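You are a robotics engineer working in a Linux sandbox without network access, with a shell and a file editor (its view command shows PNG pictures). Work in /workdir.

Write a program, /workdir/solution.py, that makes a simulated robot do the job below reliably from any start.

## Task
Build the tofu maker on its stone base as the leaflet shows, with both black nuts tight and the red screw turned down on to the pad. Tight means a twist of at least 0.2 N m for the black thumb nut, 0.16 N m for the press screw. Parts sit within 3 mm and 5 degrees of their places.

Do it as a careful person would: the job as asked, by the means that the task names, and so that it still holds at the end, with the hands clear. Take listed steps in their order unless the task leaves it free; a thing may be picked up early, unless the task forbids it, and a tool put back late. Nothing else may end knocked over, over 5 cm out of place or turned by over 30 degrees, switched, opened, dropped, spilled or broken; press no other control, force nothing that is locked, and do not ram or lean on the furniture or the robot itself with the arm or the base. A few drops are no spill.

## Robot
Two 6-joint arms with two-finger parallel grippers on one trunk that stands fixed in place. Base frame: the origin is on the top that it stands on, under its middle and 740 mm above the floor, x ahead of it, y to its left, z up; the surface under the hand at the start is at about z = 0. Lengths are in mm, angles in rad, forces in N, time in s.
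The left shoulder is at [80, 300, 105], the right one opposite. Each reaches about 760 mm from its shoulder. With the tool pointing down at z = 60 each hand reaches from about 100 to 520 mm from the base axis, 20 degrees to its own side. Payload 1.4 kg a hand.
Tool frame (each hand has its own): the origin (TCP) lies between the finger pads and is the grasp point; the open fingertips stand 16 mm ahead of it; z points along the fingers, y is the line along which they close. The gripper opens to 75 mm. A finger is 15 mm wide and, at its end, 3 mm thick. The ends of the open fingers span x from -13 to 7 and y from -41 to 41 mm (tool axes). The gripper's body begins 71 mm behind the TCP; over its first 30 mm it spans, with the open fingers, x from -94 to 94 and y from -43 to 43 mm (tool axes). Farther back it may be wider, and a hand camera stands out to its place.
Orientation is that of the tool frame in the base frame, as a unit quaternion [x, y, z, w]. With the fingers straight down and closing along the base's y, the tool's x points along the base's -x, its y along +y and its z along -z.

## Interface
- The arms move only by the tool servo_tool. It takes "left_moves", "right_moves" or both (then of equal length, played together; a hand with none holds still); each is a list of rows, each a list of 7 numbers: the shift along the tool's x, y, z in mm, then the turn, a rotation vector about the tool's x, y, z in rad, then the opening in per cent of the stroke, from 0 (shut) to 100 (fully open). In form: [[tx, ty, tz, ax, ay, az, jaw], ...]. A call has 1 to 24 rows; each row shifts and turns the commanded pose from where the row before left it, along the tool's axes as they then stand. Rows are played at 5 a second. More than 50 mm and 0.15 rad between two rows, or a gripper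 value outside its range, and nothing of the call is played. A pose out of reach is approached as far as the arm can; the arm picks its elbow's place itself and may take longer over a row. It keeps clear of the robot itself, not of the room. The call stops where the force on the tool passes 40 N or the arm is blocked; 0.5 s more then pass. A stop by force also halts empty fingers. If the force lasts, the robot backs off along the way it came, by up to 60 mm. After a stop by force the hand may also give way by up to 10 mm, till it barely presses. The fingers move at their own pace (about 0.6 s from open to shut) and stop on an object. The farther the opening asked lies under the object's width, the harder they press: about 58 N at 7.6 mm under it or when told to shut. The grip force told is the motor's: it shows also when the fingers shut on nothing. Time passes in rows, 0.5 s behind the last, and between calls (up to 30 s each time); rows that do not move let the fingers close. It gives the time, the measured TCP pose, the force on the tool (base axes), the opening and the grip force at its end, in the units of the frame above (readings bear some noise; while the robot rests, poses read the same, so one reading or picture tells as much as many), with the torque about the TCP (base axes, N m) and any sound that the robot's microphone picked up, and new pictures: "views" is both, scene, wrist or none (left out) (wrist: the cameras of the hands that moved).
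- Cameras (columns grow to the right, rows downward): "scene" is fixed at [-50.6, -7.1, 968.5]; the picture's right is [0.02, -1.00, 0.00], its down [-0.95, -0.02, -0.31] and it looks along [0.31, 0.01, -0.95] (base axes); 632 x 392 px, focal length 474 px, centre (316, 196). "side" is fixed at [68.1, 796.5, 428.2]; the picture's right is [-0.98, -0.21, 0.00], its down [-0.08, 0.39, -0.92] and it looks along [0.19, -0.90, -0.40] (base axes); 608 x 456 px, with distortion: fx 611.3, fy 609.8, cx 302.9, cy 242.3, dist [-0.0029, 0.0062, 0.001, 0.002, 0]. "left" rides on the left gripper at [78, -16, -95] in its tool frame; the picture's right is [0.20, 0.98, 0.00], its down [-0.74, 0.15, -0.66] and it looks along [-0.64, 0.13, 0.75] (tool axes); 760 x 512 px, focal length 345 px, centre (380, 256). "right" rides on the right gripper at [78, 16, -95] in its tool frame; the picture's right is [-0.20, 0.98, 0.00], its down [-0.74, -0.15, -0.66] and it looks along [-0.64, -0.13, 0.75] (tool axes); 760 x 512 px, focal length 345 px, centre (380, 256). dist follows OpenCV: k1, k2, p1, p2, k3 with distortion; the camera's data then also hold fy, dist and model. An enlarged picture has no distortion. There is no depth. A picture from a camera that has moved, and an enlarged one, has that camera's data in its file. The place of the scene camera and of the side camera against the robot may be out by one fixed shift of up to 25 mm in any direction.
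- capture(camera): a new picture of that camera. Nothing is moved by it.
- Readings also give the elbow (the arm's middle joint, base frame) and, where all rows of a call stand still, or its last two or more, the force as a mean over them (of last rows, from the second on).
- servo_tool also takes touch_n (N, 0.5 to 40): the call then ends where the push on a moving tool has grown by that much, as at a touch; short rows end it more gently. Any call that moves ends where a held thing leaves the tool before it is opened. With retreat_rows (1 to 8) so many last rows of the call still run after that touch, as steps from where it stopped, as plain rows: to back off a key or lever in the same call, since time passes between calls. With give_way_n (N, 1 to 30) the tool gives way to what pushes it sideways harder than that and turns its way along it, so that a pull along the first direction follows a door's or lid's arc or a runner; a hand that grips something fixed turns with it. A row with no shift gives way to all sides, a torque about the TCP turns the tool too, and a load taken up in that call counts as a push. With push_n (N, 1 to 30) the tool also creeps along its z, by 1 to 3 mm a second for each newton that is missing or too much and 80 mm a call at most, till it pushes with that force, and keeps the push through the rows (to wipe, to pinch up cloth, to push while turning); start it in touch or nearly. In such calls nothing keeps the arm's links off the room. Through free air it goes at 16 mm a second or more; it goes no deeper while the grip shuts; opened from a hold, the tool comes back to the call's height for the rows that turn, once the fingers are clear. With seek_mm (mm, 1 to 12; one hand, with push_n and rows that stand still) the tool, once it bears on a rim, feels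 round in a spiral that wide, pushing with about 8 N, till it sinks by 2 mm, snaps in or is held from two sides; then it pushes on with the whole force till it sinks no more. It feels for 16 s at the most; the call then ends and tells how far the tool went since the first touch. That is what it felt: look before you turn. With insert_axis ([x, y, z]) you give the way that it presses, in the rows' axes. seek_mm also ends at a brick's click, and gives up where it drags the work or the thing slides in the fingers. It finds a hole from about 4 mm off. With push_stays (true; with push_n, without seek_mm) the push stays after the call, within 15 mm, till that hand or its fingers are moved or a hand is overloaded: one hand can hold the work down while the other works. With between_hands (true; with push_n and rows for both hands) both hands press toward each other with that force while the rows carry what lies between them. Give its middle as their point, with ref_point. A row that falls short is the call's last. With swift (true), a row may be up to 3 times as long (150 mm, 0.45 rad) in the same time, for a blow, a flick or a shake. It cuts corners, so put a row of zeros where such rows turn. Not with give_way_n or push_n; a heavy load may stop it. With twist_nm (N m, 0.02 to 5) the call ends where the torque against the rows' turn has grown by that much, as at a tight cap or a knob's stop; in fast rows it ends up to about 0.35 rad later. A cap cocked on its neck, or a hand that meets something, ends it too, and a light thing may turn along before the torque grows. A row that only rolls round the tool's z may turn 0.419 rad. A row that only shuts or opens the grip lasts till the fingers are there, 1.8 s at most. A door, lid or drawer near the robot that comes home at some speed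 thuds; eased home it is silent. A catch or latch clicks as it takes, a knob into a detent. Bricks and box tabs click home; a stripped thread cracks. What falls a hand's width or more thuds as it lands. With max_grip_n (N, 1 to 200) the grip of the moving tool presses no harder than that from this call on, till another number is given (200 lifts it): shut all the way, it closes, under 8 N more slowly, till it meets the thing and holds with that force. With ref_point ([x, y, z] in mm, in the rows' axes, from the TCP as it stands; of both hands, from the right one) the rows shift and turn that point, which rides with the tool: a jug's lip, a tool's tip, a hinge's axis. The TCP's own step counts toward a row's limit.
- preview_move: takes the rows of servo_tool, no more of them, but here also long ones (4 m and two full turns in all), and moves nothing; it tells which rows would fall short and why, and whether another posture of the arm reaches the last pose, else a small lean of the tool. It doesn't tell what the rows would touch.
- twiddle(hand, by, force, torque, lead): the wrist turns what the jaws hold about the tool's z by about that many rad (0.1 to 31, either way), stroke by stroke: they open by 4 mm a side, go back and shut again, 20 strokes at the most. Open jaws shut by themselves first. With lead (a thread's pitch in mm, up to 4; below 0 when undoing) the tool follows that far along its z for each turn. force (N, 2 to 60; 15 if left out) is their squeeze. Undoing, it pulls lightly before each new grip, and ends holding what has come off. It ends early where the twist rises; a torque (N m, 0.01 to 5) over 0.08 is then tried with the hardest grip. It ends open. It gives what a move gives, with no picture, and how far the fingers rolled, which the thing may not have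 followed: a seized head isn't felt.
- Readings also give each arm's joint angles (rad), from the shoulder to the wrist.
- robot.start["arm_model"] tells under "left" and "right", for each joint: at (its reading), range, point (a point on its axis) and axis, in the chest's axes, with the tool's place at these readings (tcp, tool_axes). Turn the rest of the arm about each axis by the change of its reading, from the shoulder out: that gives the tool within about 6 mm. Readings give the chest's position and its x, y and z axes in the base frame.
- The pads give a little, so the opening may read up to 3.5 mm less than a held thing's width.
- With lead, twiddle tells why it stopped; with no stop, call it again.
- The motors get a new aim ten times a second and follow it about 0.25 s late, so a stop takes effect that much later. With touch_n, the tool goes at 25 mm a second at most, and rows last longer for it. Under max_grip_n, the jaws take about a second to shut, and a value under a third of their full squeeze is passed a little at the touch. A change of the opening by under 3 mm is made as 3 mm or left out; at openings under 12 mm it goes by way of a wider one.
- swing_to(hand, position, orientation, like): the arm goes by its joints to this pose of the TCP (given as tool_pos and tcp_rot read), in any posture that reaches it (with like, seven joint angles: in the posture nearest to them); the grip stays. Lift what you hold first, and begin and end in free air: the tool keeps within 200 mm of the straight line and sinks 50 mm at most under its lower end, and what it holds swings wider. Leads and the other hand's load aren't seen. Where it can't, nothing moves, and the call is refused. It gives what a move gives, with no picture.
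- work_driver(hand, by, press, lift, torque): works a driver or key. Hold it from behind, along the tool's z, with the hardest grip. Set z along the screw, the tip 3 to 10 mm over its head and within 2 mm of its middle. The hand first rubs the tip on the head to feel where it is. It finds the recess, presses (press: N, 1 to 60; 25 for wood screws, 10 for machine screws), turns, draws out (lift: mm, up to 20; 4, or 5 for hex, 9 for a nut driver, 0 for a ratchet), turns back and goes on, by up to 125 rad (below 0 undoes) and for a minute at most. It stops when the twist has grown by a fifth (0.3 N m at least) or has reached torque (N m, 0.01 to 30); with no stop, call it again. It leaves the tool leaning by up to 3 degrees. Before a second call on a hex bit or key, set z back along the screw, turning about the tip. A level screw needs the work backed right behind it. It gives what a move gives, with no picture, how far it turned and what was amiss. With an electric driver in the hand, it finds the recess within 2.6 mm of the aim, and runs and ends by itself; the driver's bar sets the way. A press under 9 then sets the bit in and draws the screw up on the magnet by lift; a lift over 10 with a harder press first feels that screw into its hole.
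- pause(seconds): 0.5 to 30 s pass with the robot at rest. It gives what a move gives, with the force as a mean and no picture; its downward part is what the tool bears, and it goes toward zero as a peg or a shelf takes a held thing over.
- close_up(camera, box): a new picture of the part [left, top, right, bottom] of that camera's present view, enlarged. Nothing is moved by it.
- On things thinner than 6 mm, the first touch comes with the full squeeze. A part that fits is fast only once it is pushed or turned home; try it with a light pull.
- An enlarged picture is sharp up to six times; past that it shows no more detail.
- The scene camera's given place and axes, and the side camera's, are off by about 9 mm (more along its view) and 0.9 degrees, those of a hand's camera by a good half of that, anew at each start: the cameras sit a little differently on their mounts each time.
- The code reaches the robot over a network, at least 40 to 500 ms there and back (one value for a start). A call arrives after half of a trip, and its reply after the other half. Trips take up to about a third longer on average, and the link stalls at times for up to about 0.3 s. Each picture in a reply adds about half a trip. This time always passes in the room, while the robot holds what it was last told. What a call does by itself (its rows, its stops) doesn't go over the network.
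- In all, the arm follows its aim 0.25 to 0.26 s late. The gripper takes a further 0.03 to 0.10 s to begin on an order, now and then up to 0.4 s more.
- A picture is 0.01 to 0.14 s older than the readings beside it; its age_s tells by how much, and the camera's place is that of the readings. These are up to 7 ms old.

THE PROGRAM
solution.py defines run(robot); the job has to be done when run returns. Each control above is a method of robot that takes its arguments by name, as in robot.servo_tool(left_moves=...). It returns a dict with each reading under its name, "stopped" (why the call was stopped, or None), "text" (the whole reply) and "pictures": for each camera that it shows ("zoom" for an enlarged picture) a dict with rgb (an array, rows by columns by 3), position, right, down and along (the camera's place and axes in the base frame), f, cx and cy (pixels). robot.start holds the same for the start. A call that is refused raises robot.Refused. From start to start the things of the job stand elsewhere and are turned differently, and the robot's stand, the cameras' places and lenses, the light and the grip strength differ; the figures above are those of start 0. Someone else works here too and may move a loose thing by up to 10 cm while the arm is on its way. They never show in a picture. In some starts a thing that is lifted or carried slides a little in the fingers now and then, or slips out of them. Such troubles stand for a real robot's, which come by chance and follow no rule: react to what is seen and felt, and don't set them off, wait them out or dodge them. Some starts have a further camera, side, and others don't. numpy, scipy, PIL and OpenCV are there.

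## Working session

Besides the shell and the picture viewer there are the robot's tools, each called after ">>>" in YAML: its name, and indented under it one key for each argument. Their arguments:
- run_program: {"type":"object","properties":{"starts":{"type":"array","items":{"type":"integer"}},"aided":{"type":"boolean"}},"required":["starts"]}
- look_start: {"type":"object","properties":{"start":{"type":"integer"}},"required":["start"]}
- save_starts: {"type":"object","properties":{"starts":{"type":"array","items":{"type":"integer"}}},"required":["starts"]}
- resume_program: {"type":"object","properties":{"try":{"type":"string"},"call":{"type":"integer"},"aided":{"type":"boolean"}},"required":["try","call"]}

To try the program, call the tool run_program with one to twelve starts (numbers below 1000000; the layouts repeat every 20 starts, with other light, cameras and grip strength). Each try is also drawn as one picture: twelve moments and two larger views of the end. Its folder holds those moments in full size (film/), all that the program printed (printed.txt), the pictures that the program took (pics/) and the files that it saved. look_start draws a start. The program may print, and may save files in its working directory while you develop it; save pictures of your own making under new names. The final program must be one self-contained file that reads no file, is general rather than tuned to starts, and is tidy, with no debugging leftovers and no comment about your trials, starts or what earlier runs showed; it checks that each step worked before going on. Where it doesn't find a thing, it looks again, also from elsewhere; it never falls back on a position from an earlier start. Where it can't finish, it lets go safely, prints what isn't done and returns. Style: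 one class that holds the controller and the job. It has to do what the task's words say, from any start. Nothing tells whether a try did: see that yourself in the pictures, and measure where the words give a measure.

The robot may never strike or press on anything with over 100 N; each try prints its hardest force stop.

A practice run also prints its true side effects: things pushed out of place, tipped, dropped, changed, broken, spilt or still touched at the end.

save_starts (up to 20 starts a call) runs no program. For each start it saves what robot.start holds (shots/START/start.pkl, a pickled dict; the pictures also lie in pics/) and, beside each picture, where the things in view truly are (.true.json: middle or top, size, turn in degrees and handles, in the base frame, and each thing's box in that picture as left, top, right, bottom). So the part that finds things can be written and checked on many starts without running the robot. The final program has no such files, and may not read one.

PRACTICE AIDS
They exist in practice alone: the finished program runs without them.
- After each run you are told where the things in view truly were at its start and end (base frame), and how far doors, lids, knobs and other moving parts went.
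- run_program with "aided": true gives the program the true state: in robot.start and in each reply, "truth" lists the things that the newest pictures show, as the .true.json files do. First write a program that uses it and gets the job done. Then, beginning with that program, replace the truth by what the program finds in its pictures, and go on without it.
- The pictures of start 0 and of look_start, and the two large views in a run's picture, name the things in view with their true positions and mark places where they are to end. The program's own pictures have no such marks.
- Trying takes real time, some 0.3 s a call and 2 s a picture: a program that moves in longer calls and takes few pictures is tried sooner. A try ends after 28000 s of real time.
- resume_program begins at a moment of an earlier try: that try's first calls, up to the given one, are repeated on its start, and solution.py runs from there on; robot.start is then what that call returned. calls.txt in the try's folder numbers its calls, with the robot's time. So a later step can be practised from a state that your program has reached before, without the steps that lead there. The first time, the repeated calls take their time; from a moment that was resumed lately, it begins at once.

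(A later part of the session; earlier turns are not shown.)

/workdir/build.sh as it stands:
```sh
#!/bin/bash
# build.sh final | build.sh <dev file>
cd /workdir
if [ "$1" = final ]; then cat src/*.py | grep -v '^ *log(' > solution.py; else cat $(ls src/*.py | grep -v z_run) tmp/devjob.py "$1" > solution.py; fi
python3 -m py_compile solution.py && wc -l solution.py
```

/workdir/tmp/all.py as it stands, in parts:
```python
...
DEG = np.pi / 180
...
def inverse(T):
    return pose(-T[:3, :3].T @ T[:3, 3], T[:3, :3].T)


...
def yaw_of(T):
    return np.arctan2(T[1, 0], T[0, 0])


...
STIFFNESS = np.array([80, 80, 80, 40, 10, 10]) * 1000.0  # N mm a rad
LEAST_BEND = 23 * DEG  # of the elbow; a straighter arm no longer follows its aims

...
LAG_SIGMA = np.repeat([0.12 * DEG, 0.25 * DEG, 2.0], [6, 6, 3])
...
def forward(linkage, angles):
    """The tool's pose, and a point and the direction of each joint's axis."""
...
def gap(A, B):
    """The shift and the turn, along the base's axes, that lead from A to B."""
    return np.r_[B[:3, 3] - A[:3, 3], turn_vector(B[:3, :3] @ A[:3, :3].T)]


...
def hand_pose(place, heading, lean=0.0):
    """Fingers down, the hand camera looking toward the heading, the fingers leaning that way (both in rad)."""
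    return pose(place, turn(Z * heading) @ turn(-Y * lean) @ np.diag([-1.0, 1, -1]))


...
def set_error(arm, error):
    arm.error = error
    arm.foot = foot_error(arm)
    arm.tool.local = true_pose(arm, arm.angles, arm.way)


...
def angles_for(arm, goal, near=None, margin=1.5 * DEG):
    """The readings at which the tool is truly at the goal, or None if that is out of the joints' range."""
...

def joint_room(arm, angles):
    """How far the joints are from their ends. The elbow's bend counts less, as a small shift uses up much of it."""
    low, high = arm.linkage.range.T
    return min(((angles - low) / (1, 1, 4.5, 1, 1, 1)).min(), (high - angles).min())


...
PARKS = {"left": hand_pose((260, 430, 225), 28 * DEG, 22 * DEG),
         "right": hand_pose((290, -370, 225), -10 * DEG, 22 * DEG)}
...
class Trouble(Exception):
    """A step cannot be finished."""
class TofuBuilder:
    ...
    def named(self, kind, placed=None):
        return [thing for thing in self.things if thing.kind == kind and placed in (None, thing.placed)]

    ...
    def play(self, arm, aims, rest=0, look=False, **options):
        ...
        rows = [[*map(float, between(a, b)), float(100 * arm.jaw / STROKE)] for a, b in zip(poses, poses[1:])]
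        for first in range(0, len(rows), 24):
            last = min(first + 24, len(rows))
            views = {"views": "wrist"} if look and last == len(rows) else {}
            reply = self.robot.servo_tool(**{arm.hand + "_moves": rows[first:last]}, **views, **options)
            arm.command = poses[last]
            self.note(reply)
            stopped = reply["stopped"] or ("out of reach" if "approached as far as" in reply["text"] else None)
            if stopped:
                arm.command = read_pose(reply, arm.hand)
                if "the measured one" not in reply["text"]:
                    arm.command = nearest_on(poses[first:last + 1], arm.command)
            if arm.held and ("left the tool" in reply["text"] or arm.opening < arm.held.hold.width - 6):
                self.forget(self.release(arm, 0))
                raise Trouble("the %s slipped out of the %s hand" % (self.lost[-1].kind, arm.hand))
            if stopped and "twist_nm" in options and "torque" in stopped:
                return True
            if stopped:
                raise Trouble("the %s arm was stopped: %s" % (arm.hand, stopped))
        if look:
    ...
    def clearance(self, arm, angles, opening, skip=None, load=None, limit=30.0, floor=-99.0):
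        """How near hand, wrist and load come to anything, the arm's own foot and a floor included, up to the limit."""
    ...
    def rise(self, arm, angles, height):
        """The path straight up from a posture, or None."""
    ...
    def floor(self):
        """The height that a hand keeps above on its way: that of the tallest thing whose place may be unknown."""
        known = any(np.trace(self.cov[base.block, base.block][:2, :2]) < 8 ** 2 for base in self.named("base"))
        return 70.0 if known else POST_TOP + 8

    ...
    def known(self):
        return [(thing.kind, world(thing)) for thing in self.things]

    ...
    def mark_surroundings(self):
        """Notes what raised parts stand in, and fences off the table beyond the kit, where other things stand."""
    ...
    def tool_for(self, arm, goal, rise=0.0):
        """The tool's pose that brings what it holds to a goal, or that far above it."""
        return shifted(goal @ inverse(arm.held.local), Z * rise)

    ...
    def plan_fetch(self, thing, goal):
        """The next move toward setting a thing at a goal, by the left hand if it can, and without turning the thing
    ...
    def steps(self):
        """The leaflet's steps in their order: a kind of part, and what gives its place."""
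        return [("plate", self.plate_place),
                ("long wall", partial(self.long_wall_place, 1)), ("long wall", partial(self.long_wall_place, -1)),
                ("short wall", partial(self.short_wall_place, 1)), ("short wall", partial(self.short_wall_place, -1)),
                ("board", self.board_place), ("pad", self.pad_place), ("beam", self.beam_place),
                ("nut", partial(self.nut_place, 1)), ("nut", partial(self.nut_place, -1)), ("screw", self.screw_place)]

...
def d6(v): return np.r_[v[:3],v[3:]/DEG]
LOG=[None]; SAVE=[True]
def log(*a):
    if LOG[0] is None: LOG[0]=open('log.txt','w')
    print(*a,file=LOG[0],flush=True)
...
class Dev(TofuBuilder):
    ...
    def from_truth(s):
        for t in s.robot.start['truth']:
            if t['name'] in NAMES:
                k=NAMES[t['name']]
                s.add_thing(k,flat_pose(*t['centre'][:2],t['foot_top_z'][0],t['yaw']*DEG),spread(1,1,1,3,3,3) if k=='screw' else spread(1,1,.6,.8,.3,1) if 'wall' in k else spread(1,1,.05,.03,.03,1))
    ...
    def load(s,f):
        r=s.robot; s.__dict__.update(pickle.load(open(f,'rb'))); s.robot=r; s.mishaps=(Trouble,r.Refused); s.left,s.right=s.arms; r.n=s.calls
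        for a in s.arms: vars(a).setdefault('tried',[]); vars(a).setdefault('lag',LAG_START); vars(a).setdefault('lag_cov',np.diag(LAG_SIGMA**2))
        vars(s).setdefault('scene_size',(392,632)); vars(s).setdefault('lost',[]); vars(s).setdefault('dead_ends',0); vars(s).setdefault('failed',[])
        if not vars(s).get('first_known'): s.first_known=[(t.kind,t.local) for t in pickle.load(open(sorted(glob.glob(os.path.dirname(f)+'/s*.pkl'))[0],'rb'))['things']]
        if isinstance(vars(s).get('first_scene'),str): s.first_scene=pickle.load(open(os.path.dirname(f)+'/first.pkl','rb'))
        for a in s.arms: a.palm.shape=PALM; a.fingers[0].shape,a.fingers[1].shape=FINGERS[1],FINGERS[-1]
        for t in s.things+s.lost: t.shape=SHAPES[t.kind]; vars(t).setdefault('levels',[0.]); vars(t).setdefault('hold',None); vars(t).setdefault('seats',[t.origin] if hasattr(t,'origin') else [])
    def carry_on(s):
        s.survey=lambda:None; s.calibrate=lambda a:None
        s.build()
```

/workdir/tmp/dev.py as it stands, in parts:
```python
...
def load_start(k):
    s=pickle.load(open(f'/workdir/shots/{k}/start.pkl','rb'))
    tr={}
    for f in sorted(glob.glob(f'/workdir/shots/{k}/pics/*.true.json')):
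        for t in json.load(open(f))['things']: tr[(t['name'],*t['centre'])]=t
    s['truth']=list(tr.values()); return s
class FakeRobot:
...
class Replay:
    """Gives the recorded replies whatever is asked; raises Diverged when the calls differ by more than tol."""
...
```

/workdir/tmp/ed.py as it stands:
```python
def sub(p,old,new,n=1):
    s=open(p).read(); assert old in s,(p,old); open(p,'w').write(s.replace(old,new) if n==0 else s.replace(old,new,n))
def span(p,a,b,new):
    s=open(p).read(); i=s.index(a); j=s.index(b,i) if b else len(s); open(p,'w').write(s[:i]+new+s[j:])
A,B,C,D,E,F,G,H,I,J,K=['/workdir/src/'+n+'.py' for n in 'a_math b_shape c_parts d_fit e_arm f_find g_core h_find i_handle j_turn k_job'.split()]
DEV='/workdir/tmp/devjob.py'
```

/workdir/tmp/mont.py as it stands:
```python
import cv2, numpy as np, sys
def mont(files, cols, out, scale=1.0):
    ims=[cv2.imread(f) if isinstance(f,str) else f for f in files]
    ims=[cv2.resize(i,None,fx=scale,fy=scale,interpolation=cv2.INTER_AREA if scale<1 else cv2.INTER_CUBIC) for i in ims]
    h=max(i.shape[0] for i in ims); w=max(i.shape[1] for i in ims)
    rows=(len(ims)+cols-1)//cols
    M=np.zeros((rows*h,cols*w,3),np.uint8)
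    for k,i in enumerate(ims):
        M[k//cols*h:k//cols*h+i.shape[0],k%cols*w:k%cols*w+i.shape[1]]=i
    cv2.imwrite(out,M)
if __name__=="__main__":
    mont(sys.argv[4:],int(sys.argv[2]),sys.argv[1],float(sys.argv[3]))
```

```bash
cd /workdir/tmp && cat > t32.py <<'E'
from dev import *
SAVE[0]=False; LOG[0]=open('/dev/null','w')
def jump(arm,q): arm.angles=q; set_error(arm,arm.error)
s=Dev(FakeRobot(load_start(15))); s.from_truth()
s.first_known=s.known(); s.mark_surroundings()
for a in s.arms: jump(a,angles_for(a,PARKS[a.hand]))
st=s.steps()
p=s.named('plate')[0]; p.local=st[0][1](); p.placed=True
kind,place=st[1]
thing=min(s.named(kind,False),key=lambda t:np.linalg.norm(t.local[:3,3]-place()[:3,3]))
m=s.plan_fetch(thing,place()); print('spot',m.spot[:3,3],yaw_of(m.spot)/DEG); thing.local=m.spot
m=s.plan_fetch(thing,place()); arm,h=m.arm,m.hold
at=thing.local@h.take@h.grip; q=angles_for(arm,at); print(q/DEG, h.grip[:3,3])
up=s.rise(arm,q,at[2,3]+35); jump(arm,up[-1]); print(arm.angles/DEG)
thing.local,thing.parent,arm.held=inverse(h.grip),arm.tool,thing
goal=angles_for(arm,s.tool_for(arm,place()@h.put,26)); print('goal',goal/DEG)
for height in np.arange(90,340,25.):
    u,d=s.rise(arm,arm.angles,height),s.rise(arm,goal,height)
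    if u and d:
        ac=np.linspace(u[-1],d[-1],20)
        print(height,np.round([s.clearance(arm,a,12,None,arm.held,18,s.floor()) for a in ac]).astype(int).tolist(),u[-1]/DEG)
    else: print(height,bool(u),bool(d))
E
OMP_NUM_THREADS=1 python3 t32.py
```

```text
spot [190. -40.   0.] 0.0
[  77.1   18.6  101.8   57.4   99.8 -103.1] [-20.   0.  53.]
[  77.1   16.9   95.9   65.    99.8 -103.1]
goal [ 19.9  13.3  95.2  68.9  80.3 105.1]
90.0 [-35, -37, -39, -41, -44, -46, -48, -49, -49, -49, -47, -45, -43, -39, -35, -30, -25, -21, -16, -12] [  77.1   16.9   95.9   65.    99.8 -103.1]
115.0 [-8, -11, -15, -18, -22, -26, -29, -32, -33, -34, -35, -34, -33, -31, -28, -25, -21, -18, -15, -12] [  77.1   16.3   90.5   71.    99.8 -103.1]
140.0 [17, 14, 11, 7, 4, 0, -3, -5, -7, -8, -8, -7, -5, -3, 0, 4, 7, 8, 5, 17] [  77.1   16.3   84.9   76.6   99.8 -103.1]
165.0 [18, 18, 18, 18, 18, 18, 18, 18, 18, 15, -6, 0, 15, 18, 18, 18, 18, 7, 6, 18] [  77.1   16.8   78.4   82.5   99.8 -103.1]
190.0 [18, 18, 18, 16, 18, 18, 18, 18, 18, 15, -3, -1, 16, 18, 18, 18, 18, 3, 6, 18] [  77.5   14.1   76.7   83.   100.5 -102.8]
215.0 [12, 18, 18, 13, 18, 18, 18, 18, 18, 18, -2, 2, 17, 18, 18, 18, 16, 3, 8, 18] [  77.8   11.8   74.6   83.5  101.4 -102.5]
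240.0 [6, 18, 18, 14, 18, 18, 18, 18, 18, 17, 10, 9, 15, 18, 18, 18, 15, 5, 9, 18] [  78.2    9.9   72.1   84.1  102.3 -102.3]
265.0 [1, 18, 18, 18, 18, 18, 18, 18, 18, 18, 18, 18, 18, 18, 18, 18, 18, 18, 18, 18] [  78.6    8.5   69.1   84.7  103.2 -102.2]
290.0 [-4, 11, 18, 18, 18, 18, 18, 18, 18, 18, 18, 18, 18, 18, 18, 18, 18, 18, 18, 18] [  79.4    3.2   72.4   78.9  105.1 -102.1]
315.0 [-4, 9, 18, 18, 18, 18, 18, 18, 18, 18, 18, 18, 18, 18, 18, 18, 18, 18, 18, 18] [  79.8    2.4   69.1   79.1  106.1 -102.1]
```

```bash
cd /workdir/tmp && python3 - <<'E'
from ed import *
sub(E,'LEAST_BEND = 23 * DEG','LEAST_BEND = 28 * DEG')
sub(E,'''def joint_room(arm, angles):
    """How far the joints are from their ends. The elbow's bend counts less, as a small shift uses up much of it."""
    low, high = arm.linkage.range.T
    return min(((angles - low) / (1, 1, 4.5, 1, 1, 1)).min(), (high - angles).min())
''','''def joint_room(arm, angles):
    return min((angles - arm.linkage.range[:, 0]).min(), (arm.linkage.range[:, 1] - angles).min())
''')
E
ls ../runs/050_start316/s0*.pkl
cat > t33.py <<'E'
from dev import *
import dev
SAVE[0]=False; LOG[0]=open('/dev/null','w')
PARKS['left']=hand_pose((290,370,225),10*DEG,22*DEG)
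state=int(sys.argv[1])
s=Dev(Replay('050_start316',state-337,600-337,50.0))
s.load(f'/workdir/runs/050_start316/s{state:04d}.pkl')
old=s.play
def play(arm,aims,*a,**k):
    try: return old(arm,aims,*a,**k)
    finally:
        if aims and arm is s.right: print(s.robot.n,'aim',aims[-1]/DEG,'read',arm.angles/DEG,'cmd-read',d6(gap(forward(arm.linkage,arm.angles)[0],forward(arm.linkage,aims[-1])[0])),'lag',np.r_[arm.lag[:12]/DEG,arm.lag[12:]])
s.play=play
try: s.carry_on()
except Diverged as e: print(e)
E
OMP_NUM_THREADS=1 python3 t33.py $(ls ../runs/050_start316/s05*.pkl | head -1 | sed 's/.*s0*\([0-9]*\).pkl/\1/') | cut -c1-280
```

```text
../runs/050_start316/s0337.pkl
../runs/050_start316/s0388.pkl
../runs/050_start316/s0478.pkl
../runs/050_start316/s0580.pkl
../runs/050_start316/s0595.pkl
../runs/050_start316/s0665.pkl
../runs/050_start316/s0702.pkl
../runs/050_start316/s0768.pkl
../runs/050_start316/s0875.pkl
../runs/050_start316/s0898.pkl
../runs/050_start316/s0899.pklTraceback (most recent call last):
  File "/workdir/tmp/t33.py", line 6, in <module>
    s=Dev(Replay('050_start316',state-337,600-337,50.0))
  File "/workdir/tmp/all.py", line 2567, in __init__
    super().__init__(Counting(robot))
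    ~~~~~~~~~~~~~~~~^^^^^^^^^^^^^^^^^
  File "/workdir/tmp/all.py", line 1275, in __init__
    self.arms = [new_arm(robot.start, hand) for hand in ("left", "right")]
                 ~~~~~~~^^^^^^^^^^^^^^^^^^^
  File "/workdir/tmp/all.py", line 727, in new_arm
    camera=new_frame(inverse(tool.local) @ camera_pose(start["pictures"][hand]), tool),
                                                       ~~~~~~~~~~~~~~~~~^^^^^^
KeyError: 'right'
```

```bash
cd /workdir/tmp && sed -i "s#^s=Dev(Replay('050_start316',state-337,600-337,50.0))#s=Dev.__new__(Dev); s.robot=Counting(Replay('050_start316',state-337,600-337,50.0))#" t33.py && OMP_NUM_THREADS=1 python3 t33.py 580 | cut -c1-280
```

```text
583 aim [ 76.   41.3  37.4  47.3  74.5 -15.3] read [ 75.9  40.8  36.8  48.5  74.7 -14.6] cmd-read [ 0.2  4.1 -5.6  0.1 -0.5  0.6] lag [ 0.2  0.5  0.6  0.4  0.3  0.4  0.2 -0.2 -0.1  0.1  0.   0.1  0.4 -1.4 -0.6]
584 aim [ 76.2  48.3  41.9  48.1  76.  -14.9] read [ 76.4  51.   39.   50.2  75.8 -14.8] cmd-read [ 2.3 -1.5 11.7  1.7 -0.6 -0.2] lag [ 0.2  0.5  0.6  0.4  0.3  0.5  0.1 -0.1 -0.  -0.   0.1 -0.   0.4 -1.  -0.6]
585 aim [ 75.6  46.7  49.9  41.6  74.8 -16.3] read [ 76.2  48.5  47.3  43.5  75.1 -15.7] cmd-read [ 4.9 -2.2  4.7  1.1 -0.4  0.1] lag [ 0.2  0.5  0.6  0.5  0.3  0.5  0.1 -0.1  0.  -0.1  0.1  0.   0.1 -2.  -0.2]
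586 aim [ 75.3  46.2  50.6  41.2  74.7 -16.5] read [ 75.9  48.2  48.1  43.1  74.9 -15.9] cmd-read [ 6.2 -2.   7.   1.4 -0.7 -0.1] lag [ 0.2  0.5  0.6  0.5  0.3  0.5  0.1 -0.2  0.1 -0.2  0.1 -0.   0.1 -2.5 -0. ]
587 aim [ 75.2  46.1  50.6  40.8  75.4 -16.7] read [ 75.8  47.6  49.1  42.2  74.9 -16.2] cmd-read [ 7.4 -1.1  7.6  1.2 -1.  -0.5] lag [ 0.2  0.5  0.6  0.5  0.3  0.5  0.1 -0.2  0.1 -0.3  0.1 -0.   0.2 -2.6 -0.1]
588 aim [ 76.1  47.1  56.9  35.3  75.3 -16.7] read [ 76.2  47.3  55.7  36.4  75.  -16.2] cmd-read [ 1.7 -0.6 -3.   0.1 -0.5  0.1] lag [ 0.2  0.5  0.6  0.5  0.3  0.5  0.  -0.1  0.1 -0.3  0.1 -0.   0.2 -2.5 -0.1]
589 aim [ 75.6  47.3  55.5  36.3  74.6 -16.8] read [ 76.   47.4  55.1  36.8  74.8 -16.3] cmd-read [ 3.8 -0.   0.1  0.4 -0.2  0.1] lag [ 0.2  0.5  0.6  0.5  0.3  0.5  0.  -0.2  0.  -0.2  0.1 -0.   0.3 -2.2 -0.2]
590 aim [ 75.4  47.4  55.3  35.4  74.6 -16.8] read [ 75.9  47.2  54.3  36.5  74.6 -16.3] cmd-read [ 5.3 -0.2 -6.   0.  -0.3 -0.1] lag [ 0.2  0.5  0.6  0.4  0.3  0.5  0.  -0.2  0.  -0.2  0.1 -0.   0.3 -2.1 -0.3]
591 aim [ 75.3  47.7  57.   35.3  75.2 -17. ] read [ 75.9  47.2  56.5  35.6  74.9 -16.4] cmd-read [ 6.7 -2.2 -7.  -0.6 -0.5 -0.3] lag [ 0.2  0.5  0.6  0.4  0.3  0.5  0.  -0.1  0.  -0.2  0.1 -0.   0.3 -2.2 -0.3]
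592 aim [ 75.2  47.8  55.6  36.2  75.2 -17. ] read [ 75.8  47.5  55.1  36.6  75.1 -16.5] cmd-read [ 6.6 -1.7 -5.8 -0.4 -0.3 -0.3] lag [ 0.2  0.6  0.6  0.4  0.3  0.5  0.  -0.1  0.  -0.2  0.1 -0.   0.4 -1.9 -0.4]
594 aim [ 75.   48.1  46.2  45.1  74.6 -17.1] read [ 75.6  48.3  45.2  46.1  75.  -16.7] cmd-read [ 5.  -0.2 -2.8  0.3 -0.   0. ] lag [ 0.2  0.6  0.6  0.4  0.3  0.5  0.  -0.1  0.  -0.3  0.1 -0.   0.4 -1.9 -0.4]
595 aim [ 74.3  44.2  21.5  55.2  73.7 -16.7] read [ 74.9  46.3  17.5  57.4  74.  -15.9] cmd-read [ 4.9 -1.5  1.   0.3 -0.6  0.1] lag [ 0.2  0.6  0.6  0.4  0.3  0.5 -0.  -0.1 -0.  -0.3  0.1 -0.   0.4 -1.9 -0.7]
the right arm was stopped: out of reach; trying again
596 aim [ 75.5  38.2  32.9  47.8  74.4 -15.2] read [ 75.4  40.7  31.6  49.8  74.5 -14.5] cmd-read [-1.4 -2.5 22.   3.1 -1.3  0.5] lag [ 0.2  0.6  0.6  0.4  0.3  0.5 -0.  -0.1 -0.  -0.3  0.1 -0.   0.4 -1.9 -0.7]
597 aim [ 76.1  49.1  40.   50.1  75.5 -16.1] read [ 76.2  50.8  40.6  50.9  74.9 -15.4] cmd-read [ 3.9  3.6 22.8  3.1 -1.7  0.1] lag [ 0.2  0.6  0.6  0.4  0.3  0.4  0.  -0.2 -0.  -0.4  0.1 -0.2  0.6 -2.  -0.4]
598 aim [ 75.3  47.9  44.1  46.8  75.7 -16.7] read [ 75.9  48.9  45.1  47.2  75.1 -15.6] cmd-read [ 9.3  2.7 17.1  2.3 -1.8 -0.1] lag [ 0.2  0.6  0.6  0.4  0.3  0.4  0.  -0.2 -0.1 -0.3  0.1 -0.2  0.8 -1.6 -0.4]
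599 aim [ 75.1  49.1  42.9  47.7  75.8 -17.1] read [ 75.8  48.9  45.1  47.1  75.3 -15.6] cmd-read [10.5  2.4 11.2  1.4 -1.8  0.1] lag [ 0.2  0.6  0.6  0.4  0.3  0.4  0.  -0.2 -0.1 -0.2  0.1 -0.2  1.1 -1.1 -0.4]
600 aim [ 75.   49.3  42.6  47.8  75.8 -17.1] read [ 75.8  48.9  44.9  47.2  75.3 -15.7] cmd-read [11.   2.6 10.   1.3 -1.7 -0. ] lag [ 0.2  0.6  0.6  0.4  0.3  0.5  0.  -0.3 -0.2 -0.2  0.1 -0.3  1.4 -0.8 -0.3]
601 aim [ 76.   47.3  48.2  43.1  74.9 -17. ] read [ 75.8  48.9  44.9  47.2  75.3 -15.7] cmd-read [-1.2  5.5  3.2  2.5 -1.2  1.5] lag [ 0.3  0.6  0.6  0.4  0.3  0.5  0.  -0.3 -0.2 -0.2  0.1 -0.3  1.6 -0.4 -0.2]
end
```

```bash
cd /workdir/tmp && python3 - <<'E'
from ed import *
sub(G,'''            if stopped:
                raise Trouble("the %s arm was stopped: %s" % (arm.hand, stopped))
''','''            if stopped:
                arm.lag_cov = arm.lag_cov + np.diag(LAG_SIGMA ** 2) * 4
                raise Trouble("the %s arm was stopped: %s" % (arm.hand, stopped))
''')
E
(OMP_NUM_THREADS=1 python3 t27.py 4 6 12 16 0 1 2 3 5 7 > t27a.txt 2>&1 &) ; OMP_NUM_THREADS=1 timeout 560 python3 t27.py 8 9 10 11 13 14 15 17 18 > t27b.txt 2>&1; sleep 30; cat t27a.txt t27b.txt
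```

```text
4 P:rF15>l8@0 L:rF9>l3@35 L:rF9>l2@10 S:rF10>l4@30 S:rF10>l4@30 Bd:l3@0 Pd:l3@20 Bm:l7@30 N:[45/60]l2@30 N:[55/60]l1@30 Sc:[35/45]r1@51
6 P:rF15>l9@0 L:rF10>l3@0 L:rF9>l2@10 S:rF10>l4@30 S:rF10>l4@30 Bd:l3@0 Pd:l3@10 Bm:l4@37 N:[55/60]l2@40 N:[55/60]l1@40 Sc:[35/45]r2@51
12 P:l11@0 L:rF9>l3@0 L:rF8>l2@10 S:rF9>l4@30 S:rF9>l4@30 Bd:l3@0 Pd:l4@20 Bm:l6@37 N:[55/60]l1@30 N:[55/60]l1@30 Sc:[35/45]r2@51
16 P:rF14>l8@0 L:rF9>l3@35 L:rF8>l2@10 S:rF10>l4@30 S:rF10>l4@30 Bd:l3@0 Pd:l3@10 Bm:l13@30 N:[45/60]l1@30 N:[55/60]l1@30 Sc:[35/45]r2@51
0 P:rF13>l8@0 L:rF9>l3@35 L:rF8>l2@10 S:rF9>l4@30 S:rF9>l4@30 Bd:l3@0 Pd:l3@20 Bm:l7@37 N:rF6>[45/60]l1@30 N:[55/60]l1@30 Sc:[45/60]l2@35
1 P:l13@0 L:rF9>l3@35 L:rF8>l2@10 S:rF10>l4@30 S:rF10>l4@30 Bd:rF11>l3@0 Pd:l3@10 Bm:l4@30 N:[45/60]l2@30 N:[55/60]l1@30 Sc:[45/60]l1@35
2 P:rF14>l8@0 L:rF9>l3@0 L:rF9>l2@10 S:rF10>l4@30 S:rF10>l4@30 Bd:l3@0 Pd:l3@10 Bm:l5@30 N:[35/60]l5@22 N:[55/60]l1@30 Sc:[45/60]l2@35
3 P:lF18>l9@0 L:rF10>l3@0 L:rF9>l2@10 S:rF10>l4@30 S:rF10>l4@30 Bd:l3@0 Pd:l4@10 Bm:l4@30 N:[55/60]l1@30 N:[55/60]l1@30 Sc:[45/60]l1@35
8 P:l8@0 L:rF9>l3@0 L:rF9>l2@10 S:rF10>l5@30 S:rF10>l5@30 Bd:l3@0 Pd:l8@18 Bm:l5@30 N:[55/60]l2@30 N:[55/60]l1@30 Sc:[45/60]l1@35
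9 P:lF16>l8@0 L:rF10>l3@0 L:rF9>l2@10 S:rF10>l4@30 S:rF10>l4@30 Bd:l3@0 Pd:l3@10 Bm:l6@37 N:[55/60]l1@30 N:[55/60]l1@30 Sc:[45/60]l1@35
10 P:l9@0 L:rF9>l3@35 L:rF8>l2@10 S:rF9>l4@30 S:rF9>l4@30 Bd:l3@0 Pd:l3@10 Bm:l18@30 N:[45/60]l1@30 N:[55/60]l2@30 Sc:[45/60]l1@35
11 P:rF14>l8@0 L:rF9>l3@35 L:rF8>l2@10 S:rF9>l4@30 S:rF9>l4@30 Bd:l3@0 Pd:l3@10 Bm:l7@30 N:[45/60]l1@30 N:[55/60]l1@30 Sc:[45/60]l1@35
13 P:rF15>l9@0 L:rF10>l3@35 L:rF8>l2@10 S:rF10>l4@30 S:rF10>l4@30 Bd:l3@0 Pd:l3@10 Bm:l15@22 N:[35/60]l4@22 N:[55/60]l1@40 Sc:[45/60]l1@35
14 P:rF14>l8@0 L:rF10>l3@35 L:rF8>l2@10 S:rF10>l4@30 S:rF10>l4@30 Bd:l3@10 Pd:l3@20 Bm:l5@37 N:rF6>[45/60]l1@30 N:[55/60]l1@30 Sc:[15/60]l7@21
15 P:l11@0 L:rF9>l3@0 L:rF8>l2@10 S:rF10>l4@30 S:rF10>l4@30 Bd:l3@0 Pd:l4@10 Bm:l4@30 N:[55/60]l2@30 N:[55/60]l1@30 Sc:[45/60]l11@35
17 P:l12@0 L:rF9>l3@35 L:rF8>l2@10 S:rF10>l4@30 S:rF9>l4@30 Bd:l3@0 Pd:l3@10 Bm:l3@37 N:[45/60]l3@30 N:[55/60]l1@30 Sc:[45/60]l1@35
18 P:lF16>l9@0 L:rF10>l3@35 L:rF8>l2@10 S:rF10>l4@30 S:rF10>l4@30 Bd:l3@10 Pd:l3@10 Bm:l10@22 N:[45/60]l8@30 N:[55/60]l1@30 Sc:[45/60]l1@35
```

```bash
cd /workdir && sleep 45; tail -2 tmp/t27a.txt; ./build.sh final && awk 'length>120' solution.py | wc -l && grep -c "log(" solution.py; python3 -m pyflakes solution.py 2>&1 | head; rm -rf src_052; cp -r src src_052; cp solution.py solution_052.py
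```

```text
5 P:l9@0 L:rF9>l3@35 L:rF8>l2@10 S:rF10>l4@30 S:rF9>l4@30 Bd:l5@0 Pd:l3@10 Bm:l4@30 N:rF6>[45/60]l1@30 N:[55/60]l1@30 Sc:[45/60]l1@35
7 P:l8@0 L:rF9>l3@35 L:rF8>l2@10 S:rF9>l4@30 S:rF9>l4@30 Bd:l3@0 Pd:l3@10 Bm:l7@37 N:rF6>[45/60]l1@30 N:[55/60]l1@30 Sc:[45/60]l1@35
2511 solution.py
0
1
python3.13: No module named pyflakes
```

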